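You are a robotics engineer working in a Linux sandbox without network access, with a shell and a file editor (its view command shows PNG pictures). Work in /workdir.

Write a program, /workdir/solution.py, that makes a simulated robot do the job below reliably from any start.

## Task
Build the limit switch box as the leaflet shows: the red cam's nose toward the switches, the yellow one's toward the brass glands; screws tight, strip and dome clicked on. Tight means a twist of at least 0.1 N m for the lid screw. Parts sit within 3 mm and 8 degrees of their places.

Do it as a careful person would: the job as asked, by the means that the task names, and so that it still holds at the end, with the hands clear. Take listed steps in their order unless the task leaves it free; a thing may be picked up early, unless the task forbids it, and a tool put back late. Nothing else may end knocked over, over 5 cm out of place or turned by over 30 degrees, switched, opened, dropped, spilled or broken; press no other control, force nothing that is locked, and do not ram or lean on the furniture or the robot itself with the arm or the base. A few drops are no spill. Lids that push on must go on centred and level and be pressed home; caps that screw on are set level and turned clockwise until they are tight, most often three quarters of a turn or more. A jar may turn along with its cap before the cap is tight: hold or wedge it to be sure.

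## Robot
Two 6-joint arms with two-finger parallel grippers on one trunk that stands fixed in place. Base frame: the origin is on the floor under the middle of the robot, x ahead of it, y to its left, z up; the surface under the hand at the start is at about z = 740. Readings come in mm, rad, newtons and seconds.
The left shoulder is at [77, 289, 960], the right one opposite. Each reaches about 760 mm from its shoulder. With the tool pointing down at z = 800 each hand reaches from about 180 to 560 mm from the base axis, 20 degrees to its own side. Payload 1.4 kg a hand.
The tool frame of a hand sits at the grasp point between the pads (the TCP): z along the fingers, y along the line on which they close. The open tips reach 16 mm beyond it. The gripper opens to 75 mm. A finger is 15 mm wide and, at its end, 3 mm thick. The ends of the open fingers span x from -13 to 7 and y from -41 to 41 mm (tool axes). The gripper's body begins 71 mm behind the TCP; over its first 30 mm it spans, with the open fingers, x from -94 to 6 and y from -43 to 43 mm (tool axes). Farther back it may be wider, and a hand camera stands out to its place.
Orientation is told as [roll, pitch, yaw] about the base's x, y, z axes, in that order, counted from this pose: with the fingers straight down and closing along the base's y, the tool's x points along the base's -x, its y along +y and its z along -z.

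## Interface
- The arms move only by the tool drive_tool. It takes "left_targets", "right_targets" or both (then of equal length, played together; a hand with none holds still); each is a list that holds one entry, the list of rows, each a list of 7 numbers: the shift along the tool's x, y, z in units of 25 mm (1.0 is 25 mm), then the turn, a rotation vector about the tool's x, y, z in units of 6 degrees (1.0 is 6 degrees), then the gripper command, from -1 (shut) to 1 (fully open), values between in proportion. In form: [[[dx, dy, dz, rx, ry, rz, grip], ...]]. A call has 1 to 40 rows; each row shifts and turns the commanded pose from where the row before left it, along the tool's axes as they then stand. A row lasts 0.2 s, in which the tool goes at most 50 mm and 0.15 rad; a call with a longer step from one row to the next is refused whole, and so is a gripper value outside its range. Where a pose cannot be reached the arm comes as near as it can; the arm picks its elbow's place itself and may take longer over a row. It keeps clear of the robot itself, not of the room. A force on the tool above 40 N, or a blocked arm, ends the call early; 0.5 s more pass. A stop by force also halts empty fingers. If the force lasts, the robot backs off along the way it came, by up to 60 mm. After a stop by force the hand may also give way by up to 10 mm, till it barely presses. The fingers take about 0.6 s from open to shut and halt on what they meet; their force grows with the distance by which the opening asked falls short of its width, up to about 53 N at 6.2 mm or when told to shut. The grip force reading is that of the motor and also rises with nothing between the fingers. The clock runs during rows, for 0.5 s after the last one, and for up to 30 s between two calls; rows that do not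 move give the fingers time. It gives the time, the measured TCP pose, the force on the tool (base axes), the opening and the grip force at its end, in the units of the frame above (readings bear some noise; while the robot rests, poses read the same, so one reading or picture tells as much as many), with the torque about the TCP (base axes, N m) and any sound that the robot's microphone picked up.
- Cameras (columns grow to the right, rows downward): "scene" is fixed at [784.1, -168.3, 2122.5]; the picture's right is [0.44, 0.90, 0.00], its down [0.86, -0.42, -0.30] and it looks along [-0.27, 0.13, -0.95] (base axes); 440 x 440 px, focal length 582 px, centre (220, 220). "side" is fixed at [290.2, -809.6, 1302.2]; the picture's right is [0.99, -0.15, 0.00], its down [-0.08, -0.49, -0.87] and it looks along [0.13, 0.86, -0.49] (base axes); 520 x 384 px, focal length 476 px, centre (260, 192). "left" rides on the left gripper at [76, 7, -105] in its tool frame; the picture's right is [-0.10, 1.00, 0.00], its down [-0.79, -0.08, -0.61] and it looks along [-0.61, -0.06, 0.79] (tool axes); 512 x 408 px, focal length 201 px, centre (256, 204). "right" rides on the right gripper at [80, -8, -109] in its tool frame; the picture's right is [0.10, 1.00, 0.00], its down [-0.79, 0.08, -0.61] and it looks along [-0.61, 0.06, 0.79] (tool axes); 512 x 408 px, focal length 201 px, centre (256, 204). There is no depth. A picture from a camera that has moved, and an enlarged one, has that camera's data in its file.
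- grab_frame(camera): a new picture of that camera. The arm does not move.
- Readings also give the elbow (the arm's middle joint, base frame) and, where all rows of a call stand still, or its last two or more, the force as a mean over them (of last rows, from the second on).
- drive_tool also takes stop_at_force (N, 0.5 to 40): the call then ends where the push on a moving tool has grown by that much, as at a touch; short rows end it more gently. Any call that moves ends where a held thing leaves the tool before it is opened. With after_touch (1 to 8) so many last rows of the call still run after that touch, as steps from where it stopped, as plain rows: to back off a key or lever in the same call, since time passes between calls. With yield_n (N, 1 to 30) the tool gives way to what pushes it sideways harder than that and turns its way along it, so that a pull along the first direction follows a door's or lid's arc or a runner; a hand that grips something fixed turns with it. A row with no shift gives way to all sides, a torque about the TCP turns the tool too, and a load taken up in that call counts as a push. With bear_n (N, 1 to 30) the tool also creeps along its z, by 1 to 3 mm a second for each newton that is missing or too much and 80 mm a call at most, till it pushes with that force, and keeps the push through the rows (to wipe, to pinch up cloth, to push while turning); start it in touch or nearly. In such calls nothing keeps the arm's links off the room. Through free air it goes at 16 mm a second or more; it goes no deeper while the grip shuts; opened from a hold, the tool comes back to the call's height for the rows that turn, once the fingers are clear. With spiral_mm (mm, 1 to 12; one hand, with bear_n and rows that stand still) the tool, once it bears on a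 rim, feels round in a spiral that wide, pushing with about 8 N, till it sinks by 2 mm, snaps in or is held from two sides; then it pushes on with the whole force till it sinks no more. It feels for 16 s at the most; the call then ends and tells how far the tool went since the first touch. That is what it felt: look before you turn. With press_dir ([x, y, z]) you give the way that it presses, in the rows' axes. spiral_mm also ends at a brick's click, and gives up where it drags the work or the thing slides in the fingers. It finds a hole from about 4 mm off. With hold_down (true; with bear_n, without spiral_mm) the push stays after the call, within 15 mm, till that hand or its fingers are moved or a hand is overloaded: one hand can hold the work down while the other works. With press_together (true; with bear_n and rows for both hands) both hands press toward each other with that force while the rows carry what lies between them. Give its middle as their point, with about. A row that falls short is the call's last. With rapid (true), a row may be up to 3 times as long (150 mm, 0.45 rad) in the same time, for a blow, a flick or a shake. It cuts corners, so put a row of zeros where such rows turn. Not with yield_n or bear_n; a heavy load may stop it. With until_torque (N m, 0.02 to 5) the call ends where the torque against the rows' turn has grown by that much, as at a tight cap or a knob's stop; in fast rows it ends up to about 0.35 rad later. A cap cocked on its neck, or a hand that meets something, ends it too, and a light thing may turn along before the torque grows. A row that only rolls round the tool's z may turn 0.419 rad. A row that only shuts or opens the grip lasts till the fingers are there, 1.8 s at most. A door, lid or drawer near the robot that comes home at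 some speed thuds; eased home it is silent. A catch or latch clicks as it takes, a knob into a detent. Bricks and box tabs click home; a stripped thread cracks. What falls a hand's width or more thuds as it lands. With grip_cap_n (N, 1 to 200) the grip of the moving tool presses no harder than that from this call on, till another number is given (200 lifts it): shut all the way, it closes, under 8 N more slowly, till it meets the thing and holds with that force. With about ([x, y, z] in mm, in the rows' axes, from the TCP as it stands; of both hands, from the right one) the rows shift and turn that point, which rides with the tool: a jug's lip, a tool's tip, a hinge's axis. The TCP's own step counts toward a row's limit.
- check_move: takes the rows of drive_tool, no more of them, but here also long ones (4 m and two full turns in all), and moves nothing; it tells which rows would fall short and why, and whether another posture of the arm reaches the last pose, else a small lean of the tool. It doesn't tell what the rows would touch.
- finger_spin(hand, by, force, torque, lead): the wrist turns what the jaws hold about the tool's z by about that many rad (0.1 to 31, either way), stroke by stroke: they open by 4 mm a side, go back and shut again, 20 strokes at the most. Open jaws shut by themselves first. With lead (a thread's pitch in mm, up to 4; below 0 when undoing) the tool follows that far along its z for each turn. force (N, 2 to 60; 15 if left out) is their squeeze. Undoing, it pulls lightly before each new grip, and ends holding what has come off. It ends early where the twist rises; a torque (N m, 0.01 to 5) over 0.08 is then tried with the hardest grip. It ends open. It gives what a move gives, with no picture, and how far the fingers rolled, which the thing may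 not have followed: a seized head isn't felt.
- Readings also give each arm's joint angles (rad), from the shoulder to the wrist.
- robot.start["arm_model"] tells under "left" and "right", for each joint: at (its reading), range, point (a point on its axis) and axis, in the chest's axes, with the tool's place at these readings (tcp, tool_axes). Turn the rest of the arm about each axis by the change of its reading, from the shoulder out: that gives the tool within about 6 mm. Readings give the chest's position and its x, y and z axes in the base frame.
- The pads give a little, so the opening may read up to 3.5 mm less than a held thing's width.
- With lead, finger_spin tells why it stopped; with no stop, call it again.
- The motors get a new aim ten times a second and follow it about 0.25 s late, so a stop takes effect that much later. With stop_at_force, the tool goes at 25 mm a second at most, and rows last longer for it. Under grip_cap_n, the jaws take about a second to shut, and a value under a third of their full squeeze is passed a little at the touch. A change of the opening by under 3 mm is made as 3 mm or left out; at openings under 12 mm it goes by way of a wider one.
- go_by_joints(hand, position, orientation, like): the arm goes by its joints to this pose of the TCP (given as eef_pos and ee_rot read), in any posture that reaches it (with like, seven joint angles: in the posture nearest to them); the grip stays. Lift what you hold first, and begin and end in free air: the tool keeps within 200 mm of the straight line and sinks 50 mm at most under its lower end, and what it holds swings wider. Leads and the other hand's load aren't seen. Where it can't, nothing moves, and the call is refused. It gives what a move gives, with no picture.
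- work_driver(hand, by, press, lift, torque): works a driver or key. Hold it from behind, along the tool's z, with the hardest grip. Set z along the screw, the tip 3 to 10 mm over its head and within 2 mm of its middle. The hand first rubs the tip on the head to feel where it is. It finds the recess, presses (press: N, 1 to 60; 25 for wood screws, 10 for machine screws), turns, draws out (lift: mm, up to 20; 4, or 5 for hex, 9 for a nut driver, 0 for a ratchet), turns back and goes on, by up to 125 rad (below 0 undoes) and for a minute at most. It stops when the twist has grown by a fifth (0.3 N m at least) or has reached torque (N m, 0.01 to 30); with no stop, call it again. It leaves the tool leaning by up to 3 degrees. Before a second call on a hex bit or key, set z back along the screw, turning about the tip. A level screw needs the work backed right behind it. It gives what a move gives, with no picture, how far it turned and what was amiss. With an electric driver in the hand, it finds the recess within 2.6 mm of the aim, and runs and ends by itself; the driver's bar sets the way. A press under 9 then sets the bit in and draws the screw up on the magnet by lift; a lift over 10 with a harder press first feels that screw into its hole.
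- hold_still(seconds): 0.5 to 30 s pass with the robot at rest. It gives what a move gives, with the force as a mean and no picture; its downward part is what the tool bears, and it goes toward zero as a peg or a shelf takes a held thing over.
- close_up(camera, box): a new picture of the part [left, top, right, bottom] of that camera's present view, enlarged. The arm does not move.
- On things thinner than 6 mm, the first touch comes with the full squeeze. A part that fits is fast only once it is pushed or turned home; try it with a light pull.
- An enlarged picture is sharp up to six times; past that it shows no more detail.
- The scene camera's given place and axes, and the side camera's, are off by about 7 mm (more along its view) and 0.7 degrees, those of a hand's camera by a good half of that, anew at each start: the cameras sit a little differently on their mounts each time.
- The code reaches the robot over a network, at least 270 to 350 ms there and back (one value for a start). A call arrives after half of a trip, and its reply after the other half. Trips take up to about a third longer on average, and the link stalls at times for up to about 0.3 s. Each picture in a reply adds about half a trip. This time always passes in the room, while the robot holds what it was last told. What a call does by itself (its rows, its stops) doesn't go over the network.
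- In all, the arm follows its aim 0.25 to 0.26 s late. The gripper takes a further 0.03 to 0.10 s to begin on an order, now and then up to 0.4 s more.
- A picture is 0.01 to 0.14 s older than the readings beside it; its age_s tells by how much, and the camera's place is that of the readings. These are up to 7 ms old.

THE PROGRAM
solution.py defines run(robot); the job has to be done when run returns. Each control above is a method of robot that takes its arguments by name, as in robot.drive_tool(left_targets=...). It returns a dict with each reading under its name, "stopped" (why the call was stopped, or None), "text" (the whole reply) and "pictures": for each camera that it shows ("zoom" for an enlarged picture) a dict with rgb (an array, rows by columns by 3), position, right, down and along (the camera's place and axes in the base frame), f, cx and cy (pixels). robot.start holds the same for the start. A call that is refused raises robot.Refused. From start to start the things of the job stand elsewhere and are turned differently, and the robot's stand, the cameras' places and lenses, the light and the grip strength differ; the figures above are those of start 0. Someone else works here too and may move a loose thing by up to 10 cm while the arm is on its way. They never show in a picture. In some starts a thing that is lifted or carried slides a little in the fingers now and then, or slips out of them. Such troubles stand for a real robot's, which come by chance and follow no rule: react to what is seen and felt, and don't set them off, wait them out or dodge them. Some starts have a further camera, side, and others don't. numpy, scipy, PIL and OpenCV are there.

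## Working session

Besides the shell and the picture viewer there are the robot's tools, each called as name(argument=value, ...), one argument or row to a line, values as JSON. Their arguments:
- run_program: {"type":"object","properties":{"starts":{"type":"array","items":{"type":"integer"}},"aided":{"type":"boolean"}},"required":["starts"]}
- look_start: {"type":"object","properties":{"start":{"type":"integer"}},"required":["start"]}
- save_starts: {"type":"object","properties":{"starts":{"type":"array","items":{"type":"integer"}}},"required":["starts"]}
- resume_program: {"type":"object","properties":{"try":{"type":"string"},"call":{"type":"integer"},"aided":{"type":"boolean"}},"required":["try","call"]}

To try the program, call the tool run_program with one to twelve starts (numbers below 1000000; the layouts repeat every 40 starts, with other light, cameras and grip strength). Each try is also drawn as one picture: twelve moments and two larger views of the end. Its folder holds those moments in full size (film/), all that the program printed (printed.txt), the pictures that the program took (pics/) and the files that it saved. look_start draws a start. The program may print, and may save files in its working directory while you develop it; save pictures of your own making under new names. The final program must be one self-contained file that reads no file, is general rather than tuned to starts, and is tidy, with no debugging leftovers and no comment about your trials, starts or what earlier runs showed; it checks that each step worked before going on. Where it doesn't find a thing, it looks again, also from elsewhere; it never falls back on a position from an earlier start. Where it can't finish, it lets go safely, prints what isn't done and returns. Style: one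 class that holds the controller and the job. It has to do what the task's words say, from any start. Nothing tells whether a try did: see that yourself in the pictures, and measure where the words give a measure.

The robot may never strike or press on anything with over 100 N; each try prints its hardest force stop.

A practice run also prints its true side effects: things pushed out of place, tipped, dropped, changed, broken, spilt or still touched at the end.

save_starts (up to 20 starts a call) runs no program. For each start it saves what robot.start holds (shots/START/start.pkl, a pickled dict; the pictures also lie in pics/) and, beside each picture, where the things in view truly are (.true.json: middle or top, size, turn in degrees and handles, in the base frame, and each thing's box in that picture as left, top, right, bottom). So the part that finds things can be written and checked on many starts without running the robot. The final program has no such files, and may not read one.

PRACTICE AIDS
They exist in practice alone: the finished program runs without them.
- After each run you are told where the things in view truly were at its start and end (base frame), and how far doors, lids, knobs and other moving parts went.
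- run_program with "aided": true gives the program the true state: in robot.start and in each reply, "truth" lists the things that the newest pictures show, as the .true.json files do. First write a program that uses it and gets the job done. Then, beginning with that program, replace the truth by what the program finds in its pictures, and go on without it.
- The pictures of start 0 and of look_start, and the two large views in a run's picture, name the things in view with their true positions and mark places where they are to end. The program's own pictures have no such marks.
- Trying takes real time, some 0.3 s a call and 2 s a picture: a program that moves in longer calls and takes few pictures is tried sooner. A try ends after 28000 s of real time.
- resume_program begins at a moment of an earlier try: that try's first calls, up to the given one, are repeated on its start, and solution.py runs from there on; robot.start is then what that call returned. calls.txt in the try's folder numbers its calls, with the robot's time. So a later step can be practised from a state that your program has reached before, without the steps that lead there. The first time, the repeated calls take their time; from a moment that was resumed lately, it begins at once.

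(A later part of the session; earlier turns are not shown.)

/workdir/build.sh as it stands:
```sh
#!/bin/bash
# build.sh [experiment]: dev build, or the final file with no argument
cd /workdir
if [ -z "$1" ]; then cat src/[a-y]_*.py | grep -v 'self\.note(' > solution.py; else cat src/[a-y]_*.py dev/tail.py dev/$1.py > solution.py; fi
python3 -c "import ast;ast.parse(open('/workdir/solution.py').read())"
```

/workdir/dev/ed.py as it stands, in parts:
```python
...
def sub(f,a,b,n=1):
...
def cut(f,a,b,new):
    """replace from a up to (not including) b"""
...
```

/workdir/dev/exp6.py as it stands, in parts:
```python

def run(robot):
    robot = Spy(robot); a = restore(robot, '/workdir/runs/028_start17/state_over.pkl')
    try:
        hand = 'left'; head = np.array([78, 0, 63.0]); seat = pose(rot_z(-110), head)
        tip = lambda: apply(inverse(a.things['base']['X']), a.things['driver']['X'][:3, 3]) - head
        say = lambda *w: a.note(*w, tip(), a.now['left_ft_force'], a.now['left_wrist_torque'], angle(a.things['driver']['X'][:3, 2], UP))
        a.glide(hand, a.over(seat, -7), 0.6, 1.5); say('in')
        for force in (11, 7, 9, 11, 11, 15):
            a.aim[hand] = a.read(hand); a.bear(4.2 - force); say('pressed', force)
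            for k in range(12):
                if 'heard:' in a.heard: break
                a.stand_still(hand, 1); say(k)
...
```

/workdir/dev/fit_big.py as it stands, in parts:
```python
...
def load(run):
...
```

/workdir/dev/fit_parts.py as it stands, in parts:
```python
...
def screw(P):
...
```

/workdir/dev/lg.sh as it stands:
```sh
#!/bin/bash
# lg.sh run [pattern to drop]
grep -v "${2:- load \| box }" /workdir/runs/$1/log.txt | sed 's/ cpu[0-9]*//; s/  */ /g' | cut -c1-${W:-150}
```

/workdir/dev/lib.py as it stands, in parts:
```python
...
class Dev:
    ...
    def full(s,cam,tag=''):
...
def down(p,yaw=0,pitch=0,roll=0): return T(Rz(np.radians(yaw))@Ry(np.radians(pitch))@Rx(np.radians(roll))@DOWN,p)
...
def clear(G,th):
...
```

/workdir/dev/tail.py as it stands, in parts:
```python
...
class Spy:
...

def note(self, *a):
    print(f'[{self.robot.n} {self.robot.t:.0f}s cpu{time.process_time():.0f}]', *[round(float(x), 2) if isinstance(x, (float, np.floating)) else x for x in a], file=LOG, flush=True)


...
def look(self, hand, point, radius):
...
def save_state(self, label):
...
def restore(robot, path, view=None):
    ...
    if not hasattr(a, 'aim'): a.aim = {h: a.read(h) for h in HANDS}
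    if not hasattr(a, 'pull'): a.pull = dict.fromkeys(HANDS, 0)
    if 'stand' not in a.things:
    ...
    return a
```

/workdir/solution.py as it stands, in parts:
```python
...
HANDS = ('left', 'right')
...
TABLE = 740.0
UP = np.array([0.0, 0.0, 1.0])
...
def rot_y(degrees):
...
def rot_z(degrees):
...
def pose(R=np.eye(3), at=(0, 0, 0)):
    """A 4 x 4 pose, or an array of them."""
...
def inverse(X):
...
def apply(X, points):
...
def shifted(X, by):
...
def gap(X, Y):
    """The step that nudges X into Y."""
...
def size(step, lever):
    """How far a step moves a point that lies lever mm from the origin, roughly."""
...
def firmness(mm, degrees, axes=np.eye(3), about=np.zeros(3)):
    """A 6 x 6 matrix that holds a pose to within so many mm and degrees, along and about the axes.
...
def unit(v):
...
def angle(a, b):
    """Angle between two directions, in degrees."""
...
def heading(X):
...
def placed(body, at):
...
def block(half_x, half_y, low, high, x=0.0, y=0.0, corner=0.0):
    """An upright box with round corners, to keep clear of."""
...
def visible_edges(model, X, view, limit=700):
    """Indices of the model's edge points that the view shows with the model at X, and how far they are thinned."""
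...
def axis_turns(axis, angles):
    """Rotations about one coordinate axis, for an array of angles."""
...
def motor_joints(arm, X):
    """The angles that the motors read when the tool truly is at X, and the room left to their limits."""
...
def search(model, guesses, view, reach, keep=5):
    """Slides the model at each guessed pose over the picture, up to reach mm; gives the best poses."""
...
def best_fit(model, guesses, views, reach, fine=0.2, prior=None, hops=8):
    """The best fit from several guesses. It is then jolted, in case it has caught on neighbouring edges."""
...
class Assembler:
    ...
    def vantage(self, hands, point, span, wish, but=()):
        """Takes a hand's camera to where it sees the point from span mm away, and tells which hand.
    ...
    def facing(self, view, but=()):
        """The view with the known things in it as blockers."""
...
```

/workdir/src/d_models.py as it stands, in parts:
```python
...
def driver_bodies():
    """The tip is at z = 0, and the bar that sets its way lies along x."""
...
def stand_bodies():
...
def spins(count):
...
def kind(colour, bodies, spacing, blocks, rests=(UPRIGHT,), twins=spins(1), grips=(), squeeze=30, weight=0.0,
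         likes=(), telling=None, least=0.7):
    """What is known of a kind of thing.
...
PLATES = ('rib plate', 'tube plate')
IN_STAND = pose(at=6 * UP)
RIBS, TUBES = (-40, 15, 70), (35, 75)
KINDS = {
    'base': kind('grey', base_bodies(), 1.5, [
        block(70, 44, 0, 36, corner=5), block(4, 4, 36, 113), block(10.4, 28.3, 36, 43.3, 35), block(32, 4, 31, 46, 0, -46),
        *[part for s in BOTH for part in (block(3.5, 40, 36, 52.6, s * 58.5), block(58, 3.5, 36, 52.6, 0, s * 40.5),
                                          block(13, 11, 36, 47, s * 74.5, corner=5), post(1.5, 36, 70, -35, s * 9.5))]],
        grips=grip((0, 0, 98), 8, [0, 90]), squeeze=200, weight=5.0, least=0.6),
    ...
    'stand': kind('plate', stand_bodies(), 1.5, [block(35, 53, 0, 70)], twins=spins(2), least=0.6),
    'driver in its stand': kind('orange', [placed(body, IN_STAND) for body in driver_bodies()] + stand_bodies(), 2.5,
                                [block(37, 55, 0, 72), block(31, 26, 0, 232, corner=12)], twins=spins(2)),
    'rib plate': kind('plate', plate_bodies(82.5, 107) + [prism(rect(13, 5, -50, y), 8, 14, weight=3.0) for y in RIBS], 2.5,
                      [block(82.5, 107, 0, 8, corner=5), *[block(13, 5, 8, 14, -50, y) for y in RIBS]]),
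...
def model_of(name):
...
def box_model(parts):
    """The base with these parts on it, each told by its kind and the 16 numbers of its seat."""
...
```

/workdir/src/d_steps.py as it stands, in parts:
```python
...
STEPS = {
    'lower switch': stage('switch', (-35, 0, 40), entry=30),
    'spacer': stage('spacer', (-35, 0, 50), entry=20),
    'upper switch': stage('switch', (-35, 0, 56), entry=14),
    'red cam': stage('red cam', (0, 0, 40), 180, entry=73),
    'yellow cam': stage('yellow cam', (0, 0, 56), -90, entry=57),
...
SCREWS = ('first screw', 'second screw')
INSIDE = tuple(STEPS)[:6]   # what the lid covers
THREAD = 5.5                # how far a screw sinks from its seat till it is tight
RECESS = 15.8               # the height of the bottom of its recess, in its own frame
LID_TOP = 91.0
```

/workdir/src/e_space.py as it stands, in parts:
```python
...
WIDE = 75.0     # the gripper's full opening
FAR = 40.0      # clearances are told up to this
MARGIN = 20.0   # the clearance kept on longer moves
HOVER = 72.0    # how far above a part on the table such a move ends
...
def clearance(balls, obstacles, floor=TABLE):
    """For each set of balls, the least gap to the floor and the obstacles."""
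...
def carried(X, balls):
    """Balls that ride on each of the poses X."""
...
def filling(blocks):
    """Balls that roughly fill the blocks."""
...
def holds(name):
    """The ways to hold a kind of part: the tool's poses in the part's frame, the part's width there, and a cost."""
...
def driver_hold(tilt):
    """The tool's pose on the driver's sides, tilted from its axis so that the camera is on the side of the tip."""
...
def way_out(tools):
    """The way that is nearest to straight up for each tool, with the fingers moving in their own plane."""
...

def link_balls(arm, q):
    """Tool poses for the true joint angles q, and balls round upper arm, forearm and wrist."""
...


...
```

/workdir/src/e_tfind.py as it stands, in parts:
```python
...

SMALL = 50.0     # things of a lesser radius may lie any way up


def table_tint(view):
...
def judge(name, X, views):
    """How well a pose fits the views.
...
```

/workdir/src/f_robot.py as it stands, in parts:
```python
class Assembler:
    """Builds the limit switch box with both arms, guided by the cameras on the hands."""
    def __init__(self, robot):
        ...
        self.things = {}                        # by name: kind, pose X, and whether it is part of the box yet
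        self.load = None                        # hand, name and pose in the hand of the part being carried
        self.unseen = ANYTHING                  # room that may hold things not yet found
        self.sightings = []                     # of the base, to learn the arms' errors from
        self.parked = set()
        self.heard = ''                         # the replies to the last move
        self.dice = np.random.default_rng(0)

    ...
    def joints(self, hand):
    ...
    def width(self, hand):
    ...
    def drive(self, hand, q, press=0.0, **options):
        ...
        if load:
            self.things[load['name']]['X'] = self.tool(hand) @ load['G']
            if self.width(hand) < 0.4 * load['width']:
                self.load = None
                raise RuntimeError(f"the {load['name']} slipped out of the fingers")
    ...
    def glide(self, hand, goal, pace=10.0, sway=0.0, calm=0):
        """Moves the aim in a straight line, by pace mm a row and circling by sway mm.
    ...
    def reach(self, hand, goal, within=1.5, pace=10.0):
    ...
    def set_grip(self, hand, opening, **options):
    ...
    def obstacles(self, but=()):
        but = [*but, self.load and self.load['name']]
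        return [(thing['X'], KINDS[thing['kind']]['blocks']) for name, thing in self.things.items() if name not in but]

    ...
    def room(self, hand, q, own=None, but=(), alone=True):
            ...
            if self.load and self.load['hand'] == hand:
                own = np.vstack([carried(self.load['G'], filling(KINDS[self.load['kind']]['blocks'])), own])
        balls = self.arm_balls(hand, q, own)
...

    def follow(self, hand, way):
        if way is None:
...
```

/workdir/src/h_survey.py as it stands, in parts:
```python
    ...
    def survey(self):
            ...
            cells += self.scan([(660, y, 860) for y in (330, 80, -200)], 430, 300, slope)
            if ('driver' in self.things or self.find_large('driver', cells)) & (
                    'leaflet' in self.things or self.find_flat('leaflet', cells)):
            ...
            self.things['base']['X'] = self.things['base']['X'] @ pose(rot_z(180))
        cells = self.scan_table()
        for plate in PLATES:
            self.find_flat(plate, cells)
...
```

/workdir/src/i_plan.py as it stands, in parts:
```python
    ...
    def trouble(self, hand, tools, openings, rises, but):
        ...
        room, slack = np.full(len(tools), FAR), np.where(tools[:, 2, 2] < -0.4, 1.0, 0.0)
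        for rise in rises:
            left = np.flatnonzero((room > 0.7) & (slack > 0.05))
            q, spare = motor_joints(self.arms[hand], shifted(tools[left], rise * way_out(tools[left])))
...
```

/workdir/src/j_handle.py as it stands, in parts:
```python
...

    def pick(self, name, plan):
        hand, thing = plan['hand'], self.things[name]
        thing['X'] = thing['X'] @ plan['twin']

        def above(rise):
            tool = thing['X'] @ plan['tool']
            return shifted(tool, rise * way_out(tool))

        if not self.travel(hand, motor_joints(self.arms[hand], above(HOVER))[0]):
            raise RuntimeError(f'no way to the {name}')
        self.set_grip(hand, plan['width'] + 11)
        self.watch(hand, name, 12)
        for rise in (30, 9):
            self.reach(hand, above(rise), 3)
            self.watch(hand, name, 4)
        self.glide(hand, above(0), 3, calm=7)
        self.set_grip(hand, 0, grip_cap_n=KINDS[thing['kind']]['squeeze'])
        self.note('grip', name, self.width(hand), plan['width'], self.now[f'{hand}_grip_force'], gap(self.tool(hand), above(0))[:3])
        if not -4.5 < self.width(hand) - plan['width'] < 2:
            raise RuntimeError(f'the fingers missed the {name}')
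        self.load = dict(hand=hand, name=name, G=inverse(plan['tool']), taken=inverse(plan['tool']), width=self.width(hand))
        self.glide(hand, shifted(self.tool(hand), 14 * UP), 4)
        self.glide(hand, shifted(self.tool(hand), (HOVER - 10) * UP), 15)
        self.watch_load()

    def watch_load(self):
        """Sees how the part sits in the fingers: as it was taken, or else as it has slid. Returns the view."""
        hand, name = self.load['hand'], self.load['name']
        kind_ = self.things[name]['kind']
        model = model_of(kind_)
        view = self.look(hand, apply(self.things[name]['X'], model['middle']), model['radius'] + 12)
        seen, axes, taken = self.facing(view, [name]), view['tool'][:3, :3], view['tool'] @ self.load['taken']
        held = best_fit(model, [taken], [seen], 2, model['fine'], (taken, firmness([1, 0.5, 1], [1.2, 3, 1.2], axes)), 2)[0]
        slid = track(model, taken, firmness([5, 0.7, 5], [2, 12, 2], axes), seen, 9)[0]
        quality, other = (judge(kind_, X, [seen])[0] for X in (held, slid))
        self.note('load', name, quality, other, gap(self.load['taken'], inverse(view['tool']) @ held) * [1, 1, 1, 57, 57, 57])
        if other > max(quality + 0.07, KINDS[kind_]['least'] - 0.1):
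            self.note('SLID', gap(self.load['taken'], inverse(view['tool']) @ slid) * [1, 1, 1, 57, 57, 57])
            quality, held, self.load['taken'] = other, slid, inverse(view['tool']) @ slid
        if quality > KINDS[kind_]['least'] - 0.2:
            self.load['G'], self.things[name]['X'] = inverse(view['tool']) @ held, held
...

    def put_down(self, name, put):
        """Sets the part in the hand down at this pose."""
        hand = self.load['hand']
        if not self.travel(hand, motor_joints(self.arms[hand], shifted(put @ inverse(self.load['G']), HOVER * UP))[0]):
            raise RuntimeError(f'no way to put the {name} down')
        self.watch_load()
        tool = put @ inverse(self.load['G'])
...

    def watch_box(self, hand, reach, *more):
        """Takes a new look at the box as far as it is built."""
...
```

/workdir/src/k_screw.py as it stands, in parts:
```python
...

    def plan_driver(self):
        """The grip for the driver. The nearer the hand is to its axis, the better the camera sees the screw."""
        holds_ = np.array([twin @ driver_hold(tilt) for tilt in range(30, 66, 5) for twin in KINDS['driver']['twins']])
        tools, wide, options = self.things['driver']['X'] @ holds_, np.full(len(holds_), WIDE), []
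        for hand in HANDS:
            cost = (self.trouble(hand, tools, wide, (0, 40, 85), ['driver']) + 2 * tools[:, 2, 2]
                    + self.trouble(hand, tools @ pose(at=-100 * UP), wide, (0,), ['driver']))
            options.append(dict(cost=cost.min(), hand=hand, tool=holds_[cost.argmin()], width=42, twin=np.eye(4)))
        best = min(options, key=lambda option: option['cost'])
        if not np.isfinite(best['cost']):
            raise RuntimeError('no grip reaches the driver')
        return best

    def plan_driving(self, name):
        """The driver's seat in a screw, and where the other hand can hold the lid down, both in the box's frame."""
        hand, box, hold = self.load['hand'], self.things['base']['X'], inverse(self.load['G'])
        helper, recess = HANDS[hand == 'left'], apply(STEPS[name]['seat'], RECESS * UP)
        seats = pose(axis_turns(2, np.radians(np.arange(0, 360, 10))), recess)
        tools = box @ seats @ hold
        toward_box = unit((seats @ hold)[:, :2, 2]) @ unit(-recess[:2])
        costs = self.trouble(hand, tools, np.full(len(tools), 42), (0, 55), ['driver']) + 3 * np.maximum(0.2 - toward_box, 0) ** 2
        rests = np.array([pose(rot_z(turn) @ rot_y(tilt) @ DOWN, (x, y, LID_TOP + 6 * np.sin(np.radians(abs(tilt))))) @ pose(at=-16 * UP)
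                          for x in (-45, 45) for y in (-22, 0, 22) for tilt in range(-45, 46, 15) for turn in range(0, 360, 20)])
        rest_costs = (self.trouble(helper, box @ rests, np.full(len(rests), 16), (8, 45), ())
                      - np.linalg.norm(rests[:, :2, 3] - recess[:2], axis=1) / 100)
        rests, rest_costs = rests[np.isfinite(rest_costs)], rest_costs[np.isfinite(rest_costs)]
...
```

```bash
cd /workdir/dev; python3 - <<'E'
from ed import *
f='src/j_handle.py'
cut(f,'    def pick(','    def put_down','''    def pick(self, name, plan):
        """Takes a thing up. Returns the pose in which it lay."""
        hand, thing = plan['hand'], self.things[name]
        thing['X'] = thing['X'] @ plan['twin']

        def short_by(rise):
            return drawn_back(thing['X'] @ plan['tool'], rise, name)

        self.go_to(hand, short_by(HOVER))
        self.set_grip(hand, WIDE if name == 'driver' else plan['width'] + 11)
        self.watch(hand, name, 12)
        for rise in (30, 9):
            self.reach(hand, short_by(rise), 3)
            self.watch(hand, name, 4)
        self.glide(hand, short_by(0), 3, calm=7)
        self.set_grip(hand, 0, grip_cap_n=KINDS[thing['kind']]['squeeze'])
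        self.note('grip', name, self.width(hand), plan['width'], self.now[f'{hand}_grip_force'], gap(self.tool(hand), short_by(0))[:3])
        if not -4.5 < self.width(hand) - plan['width'] < 2:
            raise RuntimeError(f'the fingers missed the {name}')
        G, lay, tool = inverse(plan['tool']), thing['X'], self.tool(hand)
        self.load = dict(hand=hand, name=name, kind=thing['kind'], G=G, taken=G, width=self.width(hand), host='base', slid=False)
        gently, in_all = (70, 86) if name == 'driver' else (14, HOVER)
        self.glide(hand, shifted(tool, gently * UP), 4)
        self.glide(hand, shifted(tool, in_all * UP), 15)
        self.note('sag', gap(shifted(tool, in_all * UP), self.tool(hand)) * [1, 1, 1, 57, 57, 57], self.now[f'{hand}_ft_force'])
        self.watch_load()
        return lay

    def watch_load(self):
        """Sees how the load sits in the fingers: as it was taken, or else as it has slid. Returns the views."""
        hand, name, kind_ = (self.load[key] for key in ('hand', 'name', 'kind'))
        model = model_of(kind_)
        spots = [(90 * UP, 80), (5 * UP, 24)] if name == 'driver' else [(model['middle'], model['radius'] + 12)]
        views = [self.look(hand, apply(self.things[name]['X'], point), radius) for point, radius in spots]
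        seen, tool = [self.facing(view, [name]) for view in views], views[0]['tool']
        taken = tool @ self.load['taken']
        grasp = tool[:3, :3], apply(tool, 10 * UP) - taken[:3, 3]
        held = best_fit(model, [taken], seen, 2, model['fine'], (taken, firmness([1, 0.5, 1], [1.2, 3, 1.2], *grasp)), 2)[0]
        swung = [tool @ pose(rot_y(turn), 10 * UP) @ pose(at=-10 * UP) @ self.load['taken']
                 for turn in np.arange(-4, 5) * min(6, 250 / model['radius'])]
        slid = best_fit(model, [held, *search(model, swung, seen[0], 9 + 0.07 * model['radius'], 2)], seen,
                        min(0.2 * model['radius'], 6), model['fine'], (taken, firmness([5, 0.7, 5], [2, 12, 2], *grasp)), 3)[0]
        quality, other = (judge(kind_, X, seen)[0] for X in (held, slid))
        self.note('load', name, quality, other, gap(self.load['taken'], inverse(tool) @ held) * [1, 1, 1, 57, 57, 57])
        if other > max(quality + 0.07 * (model['radius'] < SMALL), KINDS[kind_]['least'] - 0.1):
            self.note('SLID', gap(self.load['taken'], inverse(tool) @ slid) * [1, 1, 1, 57, 57, 57])
            quality, held = other, slid
            self.load.update(taken=inverse(tool) @ slid, slid=self.load['slid'] or size(gap(taken, slid), 30) > 2.5)
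        if quality > KINDS[kind_]['least'] - 0.2:
            self.load['G'], self.things[name]['X'] = inverse(tool) @ held, held
        return views

    def let_go(self, rise):
        """Opens the fingers a little, and draws them back from the load."""
        hand, name, self.load = self.load['hand'], self.load['name'], None
        self.set_grip(hand, WIDE if name == 'driver' else self.width(hand) + 8)
        tool = self.tool(hand)
        self.glide(hand, drawn_back(tool, 14, name), 4)
        self.glide(hand, drawn_back(tool, rise, name), 15)

''')
sub(f,'''        if not self.travel(hand, motor_joints(self.arms[hand], shifted(put @ inverse(self.load['G']), HOVER * UP))[0]):
            raise RuntimeError(f'no way to put the {name} down')
''','''        self.go_to(hand, shifted(put @ inverse(self.load['G']), HOVER * UP))
''')
sub(f,'''    def put_down(self, name, put):
        """Sets the part in the hand down at this pose."""''','''    def put_down(self, put):
        """Sets the load down at this pose."""''')
cut(f,'    def watch_box(',None,'''    def box(self):
        """The model of the box as far as it is built."""
        names = [name for name in self.fitted()[1:] if name not in INSIDE or 'lid' not in self.fitted()]
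        return box_model(tuple((self.things[name]['kind'], *self.things[name]['seat'].ravel()) for name in names))

    def watch_box(self, hand, reach, *more):
        """Takes a new look at the box. Tells whether it is within reach of where it was, for all that the camera shows."""
        before, model = self.things['base']['X'], self.box()
        views = [self.facing(view, self.fitted()) for view in (self.look(hand, apply(before, 55 * UP), 92 + reach), *more)]
        if len(visible_edges(model, before, views[0], 5000)[0]) < 100:
            return True
        prior = before, firmness(0.4 * reach, 0.15 * reach, about=55 * UP)
        X, score, H = best_fit(model, [before], views, reach, 0.25, prior, 3 if reach > 4 else 0)
        self.note('box', score, gap(before, X) * [1, 1, 1, 57, 57, 57], np.sqrt(np.diag(np.linalg.inv(H + prior[1])))[:3])
        if score > BOX_FITS:
            self.move_box(X)
        return score > BOX_FITS or reach < 12 and self.watch_box(hand, 12, *more)

    def find_box(self):
        """Looks for the box anew from high above, round where it was. Returns the hand that has found it."""
        before, model = self.things['base']['X'], self.box()
        for _ in range(5):
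            middle, wanted = apply(before, 50 * UP), unit([*self.dice.normal(0, 0.4, 2), -1])
            hand = self.vantage(HANDS, middle, 300, lambda along, q: -3 * along @ wanted, list(self.things))
            if hand:
                view = self.look(hand, middle, 210)
                guesses = search(model, [before @ pose(rot_z(turn)) for turn in range(-50, 51, 10)], view, 120, 3)
                self.move_box(best_fit(model, [before, *guesses], [view], 10, 0.8, hops=3)[0])
                if self.watch_box(hand, 12):
                    return hand
                self.move_box(before)
        raise LookupError('the box was lost from sight')

    def offset(self, seat, reach=3):
        """Looks how far the load is from its seat: a shift and a turn, in the axes of what it goes into."""
        hand, name, host = (self.load[key] for key in ('hand', 'name', 'host'))
        views = self.watch_load()
        if host == 'base' and not self.watch_box(hand, reach, *views):
            raise RuntimeError('the box is not where it was')
        off = gap(seat, inverse(self.things[host]['X']) @ self.things[name]['X'])
        self.note('OFFSET', off * [1, 1, 1, 57, 57, 57], self.now[f"{hand}_ft_force"])
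        return off

    def over(self, seat, height):
        """The tool's pose at which the load is this high above its seat."""
        return self.things[self.load['host']]['X'] @ shifted(seat, height * UP) @ inverse(self.load['G'])

    def line_up(self, seat, height):
        for _ in range(3):
            self.reach(self.load['hand'], self.over(seat, height), 2)
            off = self.offset(seat)
            if np.hypot(*off[:2]) < 0.9 and np.linalg.norm(off[3:]) < np.radians(1.2):
                break

    def engage(self, seat, entry):
        """Lines the load up over the mouth of its guides and works it in. Returns its height over the seat."""
        hand, name = self.load['hand'], self.load['name']
        for sway in (1.5, 2.0, 2.6, 2.0, 3.2):
            self.line_up(seat, entry + 4)
            if self.load['slid'] and np.isinf(self.trouble(hand, self.over(seat, 1)[None], self.load['width'] + 7, [0], [name])[0]):
                raise RuntimeError(f'the {name} has slid too far in the fingers')
            self.glide(hand, self.over(seat, max(entry - 5.5, -2)), 0.6, sway)
            height = self.offset(seat)[2]
            if height < entry - 1.8:
                return height
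        raise RuntimeError(f'the {name} did not find its guides')

    def insert(self, seat, step):
        """Brings the load over its seat and down its guides."""
        hand, jams = self.load['hand'], 0
        self.go_to(hand, self.over(seat, step['clear'] + 30))
        self.offset(seat, 8)
        self.reach(hand, self.over(seat, step['clear'] + 10), 3)
        self.offset(seat)
        height = self.engage(seat, step['entry'])
        while height > 1.2:
            self.glide(hand, self.over(seat, max(height - 18, -3)), 1.6, 1.2 + 0.5 * jams)
            before, height = height, self.offset(seat)[2]
            if height > before - 1:
                if height < (6 if step['click'] else 2.2):
                    break
                jams += 1
                self.glide(hand, self.over(seat, height + 3), 3)
                if jams > 3:
                    raise RuntimeError(f"the {self.load['name']} did not go down")
        if step['click']:
            self.press_home(seat)

    def press_home(self, seat):
        hand = self.load['hand']
        for force in (8, 14, 20, 26, 32):
            self.press(hand, force)
            clicked = 'heard:' in self.heard
            self.note('press', force, clicked, self.now[f'{hand}_ft_force'])
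            self.press(hand, 0.5)
            if self.offset(seat)[2] < 2.5 and clicked:
                return
        raise RuntimeError(f"the {self.load['name']} did not click home")

    def confirm(self, hand, name, seat):
        """Looks whether a part sits in its seat. If so it is part of the box from now on."""
        kind_, believed = STEPS[name]['kind'], self.things.pop(name, None)
        model = model_of(kind_)
        self.things[name] = dict(kind=kind_, X=self.things['base']['X'] @ seat)
        view = self.look(hand, apply(self.things[name]['X'], model['middle']), model['radius'] + 12)
        self.watch_box(hand, 6, view)
        X, seen = self.things['base']['X'] @ seat, [self.facing(view, [name])]
        Y = best_fit(model, [X], seen, 3, model['fine'], (X, firmness(1.5, 3)), 2)[0]
        quality = judge(kind_, Y, seen)[0]
        self.note('CONFIRM', name, quality, gap(X, Y) * [1, 1, 1, 57, 57, 57])
        if quality > KINDS[kind_]['least'] - 0.15 and size(gap(X, Y), 20) < 3:
            self.things[name].update(X=X, seat=seat)
            return True
        del self.things[name]
        if believed:
            self.things[name] = believed
        return False
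''')
sub('src/e_space.py','def link_balls','''def drawn_back(tool, by, name):
    """The tool drawn back from a thing: upward, but endwise from the driver, which stands higher than the fingers."""
    return shifted(tool, by * (-1.4 * tool[:3, 2] if name == 'driver' else way_out(tool)))


def link_balls''')
sub('src/e_tfind.py',"SMALL = 50.0     # things of a lesser radius may lie any way up\n","SMALL = 50.0     # things of a lesser radius may lie any way up\nBOX_FITS = 0.35  # the share of its edges that a fit of the box must find\n")
f='src/f_robot.py'
sub(f,'    def follow(','''    def go_to(self, hand, goal, alone=True):
        """Goes to this pose of the tool. Unless it is to work alone, the other arm stays where it is."""
        q, slack = motor_joints(self.arms[hand], goal)
        if slack < -0.03 or not (self.travel(hand, q) if alone else self.follow(hand, self.route(hand, q))):
            raise RuntimeError(f'the {hand} arm found no way')

    def follow(''')
sub(f,"self.load = None                        # hand, name and pose in the hand of the part being carried","self.load = None                        # what is carried: its hand, name, pose G in the hand and more")
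f='src/i_plan.py'
sub(f,"        for rise in rises:\n            left","        openings = np.broadcast_to(np.round(openings), len(tools))\n        for rise in rises:\n            left")
open(f,'a').write('''
    def plan_aside(self):
        """Where the load can be let go as it is held, if need be from a little above the table."""
        hand, name = self.load['hand'], self.load['name']
        puts, costs = zip(*[(shifted(put, drop * UP) @ twin, cost + drop) for put, _, cost in self.stopovers(name)
                            for twin in KINDS[self.load['kind']]['twins'] for drop in (0, 5, 12)])
        costs = costs + self.trouble(hand, np.array(puts) @ inverse(self.load['G']), self.load['width'] + 9, (0, HOVER), [name])
        if np.isinf(costs.min()):
            raise RuntimeError(f'there is no spot to put the {name} down')
        return puts[costs.argmin()]

    def plan_site(self):
        """A move of the base to where both arms can work on it, slanting and clear of the parts; None if it stands well."""
        X = self.things['base']['X']
        x, y, turn = np.array([(*X[:2, 3], heading(X)), *itertools.product(
            range(290, 481, 10), range(-170, 211, 10), (10, 25, 40, 190, 205, 220))]).T
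        sites = pose(axis_turns(2, np.radians(turn)), np.c_[x, y, np.full(len(x), TABLE)])
        foot = np.array([(a, b, 4, 0) for a in range(-70, 71, 20) for b in (-42, 0, 42)], float)
        level = clearance(carried(sites, foot), self.obstacles(self.fitted()), 0) > 8
        room = clearance(carried(sites, filling(np.array([block(88, 50, 0, 32)]))), self.obstacles([*self.fitted(), *PLATES]), 0)
        costs = ((x - 350) / 70) ** 2 + ((y - 50) / 130) ** 2 + (((turn + 65) % 180 - 90) / 20) ** 2 + 3 * (1 - room / FAR) ** 2
        better = np.flatnonzero(level & (room > 10) & (costs < costs[0] - 1.5))
        better, best = better[np.argsort(costs[better])], dict(cost=np.inf)
        tools, widths, _ = holds('base')
        for hand in HANDS if len(better) else ():
            picks = self.pick_costs(hand, 'base', X, slice(None))[0]
            index = np.flatnonzero(picks < picks.min() + 4)
            for k in better[np.unique((len(better) * np.linspace(0, 0.999, 40) ** 2).astype(int))] if len(index) else ():
                total = costs[k] + 0.3 * (picks[index] + self.pick_costs(hand, 'base', sites[k], index)[0])
                if total.min() < best['cost']:
                    best = dict(cost=total.min(), hand=hand, tool=tools[index[total.argmin()]], width=widths[0],
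                                twin=np.eye(4), put=sites[k])
        self.note('SITE', costs[0], best['cost'], X[:2, 3], heading(X), best.get('put', X)[:2, 3], heading(best.get('put', X)))
        return best if 'put' in best else None
''')
f='src/k_screw.py'
cut(f,'    def plan_driver','        seats = pose','''    def plan_driver(self):
        """The grip for the driver. The nearer the hand is to its axis, the better the camera sees the screw."""
        X, best = self.things['driver']['X'], dict(cost=np.inf)
        for tilt, hand, twin in itertools.product(range(30, 66, 5), HANDS, KINDS['driver']['twins']):
            tool = X @ twin @ driver_hold(tilt)
            cost = ((tilt - 30) / 14) ** 2 + self.trouble(hand, np.array([tool, shifted(tool, 50 * UP)]), WIDE, (0, 45), ['driver']).max()
            if cost < best['cost'] and np.isfinite(self.trouble(hand, drawn_back(tool, HOVER, 'driver')[None], WIDE, [0], ['driver'])[0]):
                cost += max(self.plan_driving(hand, driver_hold(tilt), name)[0] for name in SCREWS)
                if cost < best['cost']:
                    best = dict(cost=cost, hand=hand, tool=driver_hold(tilt), width=42, twin=twin)
        if np.isinf(best['cost']):
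            raise RuntimeError('no grip takes the driver to the screws')
        return best

    def plan_driving(self, hand, hold, name):
        """A cost, the driver's seat in a screw, and the pose in which the other hand can hold the lid down."""
        box, helper = self.things['base']['X'], HANDS[hand == 'left']
        recess = apply(STEPS[name]['seat'], RECESS * UP)
''')
sub(f,"np.full(len(tools), 42)","42"); sub(f,"np.full(len(rests), 16)","16")
sub(f,"- np.linalg.norm(rests[:, :2, 3] - recess[:2], axis=1) / 100)","+ 1.4 - np.linalg.norm(rests[:, :2, 3] - recess[:2], axis=1) / 100)")
sub(f,"carried(self.load['G'], filling","carried(inverse(hold), filling")
open(f,'a').write('''
    def hold_down(self, hand, rest):
        """Presses on the lid with the fingertips, since the driver would turn the loose box along."""
        self.set_grip(hand, 16)
        self.go_to(hand, self.things['base']['X'] @ shifted(rest, 45 * UP), alone=False)
        if not self.watch_box(hand, 12):
            raise RuntimeError('the box is not where it was')
        rest = self.things['base']['X'] @ rest
        self.reach(hand, shifted(rest, 8 * UP), 3)
        self.glide(hand, shifted(rest, -6 * UP), 2)
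        self.press(hand, 20)
        self.note('HOLD', gap(rest, self.tool(hand)) * [1, 1, 1, 57, 57, 57], self.now[f'{hand}_ft_force'])
        if np.linalg.norm(gap(rest, self.tool(hand))[:3]) > 10:
            raise RuntimeError(f'the {hand} hand slid off the lid')

    def tighten(self, name):
        """Drives a screw in till the clutch clicks. The driver runs as long as it is pressed."""
        if not self.load:
            self.things['stand']['X'] = self.pick('driver', self.plan_driver()) @ inverse(IN_STAND)
        hand, helper = self.load['hand'], HANDS[self.load['hand'] == 'left']
        cost, seat, rest = self.plan_driving(hand, inverse(self.load['G']), name)
        self.note('DRIVING', name, cost, angle(self.load['G'][:3, 2], -UP))
        if np.isinf(cost):
            raise RuntimeError(f'the driver does not reach the {name}')
        self.go_to(hand, self.over(seat, 55))
        self.hold_down(helper, rest)
        self.watch_load()
        self.reach(hand, self.over(seat, 20), 3)
        self.offset(seat, 8)
        self.line_up(seat, 8)
        self.glide(hand, self.over(seat, -6), 0.7, 1.5)
        if np.hypot(*self.offset(seat)[:2]) > 3:
            raise RuntimeError(f'the driver missed the head of the {name}')
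        self.press(hand, 12)
        for _ in range(15):
            self.note('running', (inverse(self.things['base']['X']) @ self.things['driver']['X'])[:3, 3] - seat[:3, 3], self.now[f'{hand}_ft_force'], self.now[f'{hand}_wrist_torque'])
            clicked = 'heard: click' in self.heard
            if clicked:
                break
            self.stand_still(hand, 1, press=12)
        self.press(hand, 0.5)
        sunk = -self.offset(seat)[2]
        if not clicked or sunk < THREAD - 3:
            raise RuntimeError(f'the {name} did not come tight')
        self.things[name]['seat'] = shifted(STEPS[name]['seat'], -THREAD * UP)
        self.glide(hand, self.over(seat, 8), 2, 1.5)
        self.glide(hand, self.over(seat, 55))
        self.back_off(helper)

    def stow_driver(self):
        if self.load:
            hand, self.load['host'] = self.load['hand'], 'stand'
            self.watch_load()
            self.insert(IN_STAND, dict(entry=60, clear=62, click=False))
            self.let_go(HOVER)
            self.watch(hand, 'driver', 8)
        elif not self.inspect('driver'):
            raise RuntimeError('the driver is not in its stand')
''')
open('src/m_job.py','w').write('''
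    # ------------------------------------------------------------ the job

    def back_off(self, hand):
        """Draws a hand straight up till it is clear of things, with its load if it has one."""
        self.press(hand, 0)
        if not (self.load and self.load['hand'] == hand) and self.opening[hand] == 0:
            self.set_grip(hand, self.width(hand) + 8)
        for pace in (4, 8, 8, 10, 10, 10):
            goal = shifted(self.tool(hand), 20 * UP)
            if self.room(hand, self.joints(hand)[None])[0] > MARGIN or motor_joints(self.arms[hand], goal)[1] < 0:
                break
            self.glide(hand, goal, pace)

    def recover(self):
        """After a mishap: draws the hands clear, sees where the box is, and lays a part that is still held aside."""
        for hand in sorted(set(HANDS) - self.parked, key=self.pull.get, reverse=True):
            self.back_off(hand)
        if self.load and self.load['name'] == 'base':
            self.put_down(self.load['home'])
        self.find_box()
        if self.load and self.load['name'] in STEPS:
            self.put_down(self.plan_aside())

    def persist(self, action, *arguments):
        """Tries an action till it works."""
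        for attempt in range(TRIES):
            try:
                if attempt:
                    self.recover()
                return action(*arguments)
            except (RuntimeError, self.robot.Refused) as mishap:
                self.note('MISHAP', mishap)
                print(f'Mishap: {mishap}')
        raise RuntimeError(f'it went wrong {TRIES} times')

    def site_base(self):
        for _ in range(3):
            plan = self.plan_site()
            if not plan:
                return
            self.things['base']['firm'] = firmness(2, 1)
            self.pick('base', plan)
            self.put_down(plan['put'])
            if not self.watch_box(plan['hand'], 8):
                raise RuntimeError('the base does not stand where it was put')

    def fit(self, name):
        """Takes a part to its seat, by way of the table where it has to be gripped anew."""
        step = STEPS[name]
        if name in self.tried and self.confirm(self.find_box(), name, step['seat']):
            return
        for _ in range(5):
            if name not in self.things:
                self.seek(name)
            elif name in self.tried:
                near = apply(self.things[name]['X'], model_of(step['kind'])['middle'])
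                if near[2] > TABLE + 45 or not self.inspect(name):
                    self.seek(name, near)
            self.tried.add(name)
            plan = self.plan(name)
            self.note('PLAN', name, plan['hand'], plan['cost'], 'put' in plan, plan['width'], angle((plan.get('seat', plan.get('put')) @ plan['tool'])[:3, 2], -UP))
            self.pick(name, plan)
            if 'seat' in plan:
                self.insert(plan['seat'], step)
                self.let_go(step['clear'] + 30)
                if not self.confirm(plan['hand'], name, plan['seat']):
                    raise RuntimeError(f'the {name} is not seen in its seat')
                return
            self.put_down(plan['put'])
        raise RuntimeError(f'no grip takes the {name} to its seat')

    def leave(self):
        """Puts away what is still held, and takes the hands clear."""
        if self.load and self.load['name'] == 'driver':
            self.recover()
            self.stow_driver()
        elif self.load:
            self.recover()
        for hand in sorted(set(HANDS) - self.parked):
            self.back_off(hand)
            self.park(hand)

    def build(self):
        def fitting(*names):
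            return [(f'fit the {name}', self.fit, name) for name in names]

        todo = [('find the things', self.survey), ('set the base within reach', self.site_base), *fitting(*INSIDE),
                ('set the base within reach of the driver', self.site_base), *fitting('lid', *SCREWS),
                *[(f'tighten the {name}', self.tighten, name) for name in SCREWS],
                ('put the driver back', self.stow_driver), *fitting('drum', 'dome')]
        try:
            while todo:
                self.persist(*todo[0][1:])
                self.note('DONE', todo[0][0])
                del todo[0]
            print('The box is built.')
        except (RuntimeError, LookupError) as failure:
            print(f'Stopped, as {failure}. Not done:', '; '.join(words for words, *_ in todo))
        try:
            self.persist(self.leave)
        except (RuntimeError, LookupError) as failure:
            print(f'The hands could not be cleared, as {failure}.')


def run(robot):
    Assembler(robot).build()
''')
f='src/j_handle.py'
sub(f,'''        """Takes a thing up. Returns the pose in which it lay."""\n''','')
sub(f,'''        G, lay, tool = inverse(plan['tool']), thing['X'], self.tool(hand)
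        self.load = dict(hand=hand, name=name, kind=thing['kind'], G=G, taken=G, width=self.width(hand), host='base', slid=False)''','''        G, tool = inverse(plan['tool']), self.tool(hand)
        self.load = dict(hand=hand, name=name, kind=thing['kind'], home=thing['X'], host='base',
                         G=G, taken=G, slid=False, width=self.width(hand))''')
sub(f,"        return lay\n","")
sub('src/k_screw.py',"            self.things['stand']['X'] = self.pick('driver', self.plan_driver()) @ inverse(IN_STAND)\n","            self.pick('driver', self.plan_driver())\n            self.things['stand']['X'] = self.load['home'] @ inverse(IN_STAND)\n")
f='src/f_robot.py'
sub(f,"        self.parked = set()\n","        self.parked = set()\n        self.tried = set()                      # parts that a hand has gone for\n")
sub(f,"        but = [*but, self.load and self.load['name']]\n","        if self.load:\n            but = [*but, *(self.fitted() if self.load['name'] == 'base' else [self.load['name']])]\n")
sub(f,"            self.things[load['name']]['X'] = self.tool(hand) @ load['G']\n","            self.things[load['name']]['X'] = self.tool(hand) @ load['G']\n            self.move_box(self.things['base']['X'])\n")
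sub('src/d_steps.py',"LID_TOP = 91.0\n","LID_TOP = 91.0\nTRIES = 7                   # of one step, before the job is given up\n")
f='src/h_survey.py'
sub(f,"if ('driver' in self.things or self.find_large('driver', cells)) & (","if (STOOD in self.things or self.find_large(STOOD, cells)) & (")
sub(f,"        cells = self.scan_table()\n","""        if not any(self.inspect(STOOD) for _ in range(3)):
            raise LookupError('the driver was not found')
        X = self.things.pop(STOOD)['X']
        self.things.update(stand=dict(kind='stand', X=X), driver=dict(kind='driver', X=X @ IN_STAND, firm=firmness(3, 2)))
        cells = self.scan_table()
""")
open(f,'a').write("""        for name in STEPS:
            if name not in self.things:
                self.seek(name)
""")
f='src/d_models.py'
sub(f,"    'driver in its stand': kind('orange', [placed(body, IN_STAND) for body in driver_bodies()] + stand_bodies(), 2.5,\n                                [block","    STOOD: kind('orange', [placed(body, IN_STAND) for body in driver_bodies()] + stand_bodies(), 2.5,\n                [block")
sub(f,"corner=12)], twins=spins(2)),\n    'rib plate'","corner=12)], twins=spins(2), least=0.6),\n    'rib plate'")
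sub(f,"IN_STAND = pose(at=6 * UP)","STOOD, IN_STAND = 'driver in its stand', pose(at=6 * UP)")
f='dev/tail.py'
sub(f,"def note(self, *a):\n","def note(self, *a):\n    if a[0] == 'DONE': save_state(self, a[1].replace('fit the ', '').replace(' ', '_')); return\n")
sub(f,"    if not hasattr(a, 'pull')","    if not hasattr(a, 'tried'): a.tried = set()\n    if not hasattr(a, 'pull')")
open('dev/exp6.py','w').write('''

def run(robot):
    robot = Spy(robot); a = restore(robot, '/workdir/runs/020_start17/state_first_screw.pkl')
    a.things['lid']['seat'][2, 3] = 48; a.things['first screw']['seat'][2, 3] = 44
    try:
        for w, *job in [('second screw', a.fit, 'second screw'), ('t1', a.tighten, SCREWS[0]), ('t2', a.tighten, SCREWS[1]), ('stowed', a.stow_driver), ('drum', a.fit, 'drum'), ('dome', a.fit, 'dome')]:
            job[0](*job[1:]); a.note('DONE', w)
    except Exception:
        a.note(traceback.format_exc()); print('FAILED')
''')
E
cd ..; ./build.sh exp6; python3 -m pyflakes solution.py 2>&1 | head
```

```text
python3.13: No module named pyflakes
```

resume_program(
  try="020_start17",
  call=518,
)

```text
start 17: the program ran to its end; ended at 1325 s after 113 calls; force stops 0; side effects: none; picture: runs/030_start17/film.png
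truly, at the start (base frame, mm): switch box base middle [361.0, -59.0, 796.0], turned -90.0 degrees; micro switch middle [361.0, 192.0, 756.0], turned -90.0 degrees; micro switch middle [382.0, 122.0, 753.0], turned -77.0 degrees; switch spacer middle [268.0, 19.0, 743.0], turned -84.0 degrees; red cam middle [240.0, 257.0, 748.0], turned 65.0 degrees; yellow cam middle [490.0, 276.0, 750.0], turned 104.0 degrees; switch box lid middle [466.0, -313.0, 777.0], turned -22.0 degrees; beacon drum middle [524.0, -143.0, 752.0], turned -148.0 degrees; terminal strip middle [412.0, -192.0, 748.0], turned -120.0 degrees; lid screw middle [438.0, -12.0, 744.0], turned 139.0 degrees; lid screw middle [479.0, -201.0, 744.0], turned 94.0 degrees; clear dome middle [246.0, -365.0, 755.0], turned 134.0 degrees; electric cross screwdriver middle [535.0, 163.0, 899.0], turned -91.0 degrees; way bar (green end pushed in: it drives in; red: o middle [531.0, 163.0, 848.0], slid to 5.0 (shut -5.0, open 5.0); electric cross screwdriver shaft middle [536.0, 163.0, 795.0], turned to 0.0 degrees (shut 0.0, open 360.0); leaflet middle [727.0, -102.0, 873.0], turned -102.0 degrees
truly, at the end (base frame, mm): switch box base middle [361.0, -59.0, 796.0], turned -90.0 degrees; switch box lid middle [364.0, -59.0, 816.0], turned -90.0 degrees; beacon drum middle [524.0, -143.0, 752.0], turned -148.0 degrees; lid screw middle [438.0, -12.0, 744.0], turned 139.0 degrees; clear dome middle [246.0, -365.0, 755.0], turned 134.0 degrees; way bar (green end pushed in: it drives in; red: o middle [531.0, 163.0, 848.0], slid to 5.0 (shut -5.0, open 5.0); electric cross screwdriver middle [535.0, 163.0, 899.0], turned -91.0 degrees; electric cross screwdriver shaft middle [536.0, 163.0, 795.0], turned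 to 0.0 degrees (shut 0.0, open 360.0); leaflet middle [727.0, -102.0, 873.0], turned -102.0 degrees
truly, parts that move: way bar (green end pushed in: it drives in; red: o slides from -5 (shut) to 5 (open) mm: 5 at the start, 5 to 5 on the way, 5 at the end; electric cross screwdriver shaft turns from 0 (shut) to 360 (open) degrees: 0 at the start, 0 to 0 on the way, 0 at the end
FAILED
```

```bash
cd /workdir; W=170 dev/lg.sh $(ls runs | tail -1)
```

```text
[44 1161s] candidates screw [(0.57, array([329., 275.])), (0.48, array([478., 272.])), (0.46, array([ 345., -235.])), (0.45, array([ 192., -115.])), (0.43, array([475., 7
[50 1185s] inspect second screw 0.4 [330.85 274.29 744.37] 21.61 171.11
[54 1194s] inspect second screw 0.27 [479.37 266.89 744.09] 94.91 89.13
[59 1214s] inspect second screw 0.28 [ 344.15 -243.42 741.01] 71.46 72.94
[65 1236s] inspect second screw 0.41 [330.86 274.14 744.52] 20.48 169.55
[109 1312s] candidates screw [(0.61, array([452., -13.])), (0.51, array([475., 70.])), (0.46, array([ 185., -307.])), (0.46, array([ 341., -239.])), (0.46, array([329., 2
[113 1324s] inspect second screw 0.83 [454.31 -14.59 744.75] -47.98 78.26
[113 1324s] Traceback (most recent call last):
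 File "solution.py", line 2283, in run
 job[0](*job[1:]); a.note('DONE', w)
 ~~~~~~^^^^^^^^^^
 File "solution.py", line 2146, in fit
 plan = self.plan(name)
 File "solution.py", line 1707, in plan
 raise RuntimeError(f'no grip reaches the {name}')
RuntimeError: no grip reaches the second screw
```

```bash
cd /workdir; cat > dev/full.py <<'E'


def run(robot):
    a = Assembler(Spy(robot))
    try:
        a.build()
    except Exception:
        a.note(traceback.format_exc()); print('CRASHED')
E
./build.sh full; df -h /workdir | tail -1; du -sh runs
```

```text
/dev/vda        252G  2.6G   79G   4% /
939M	runs
```

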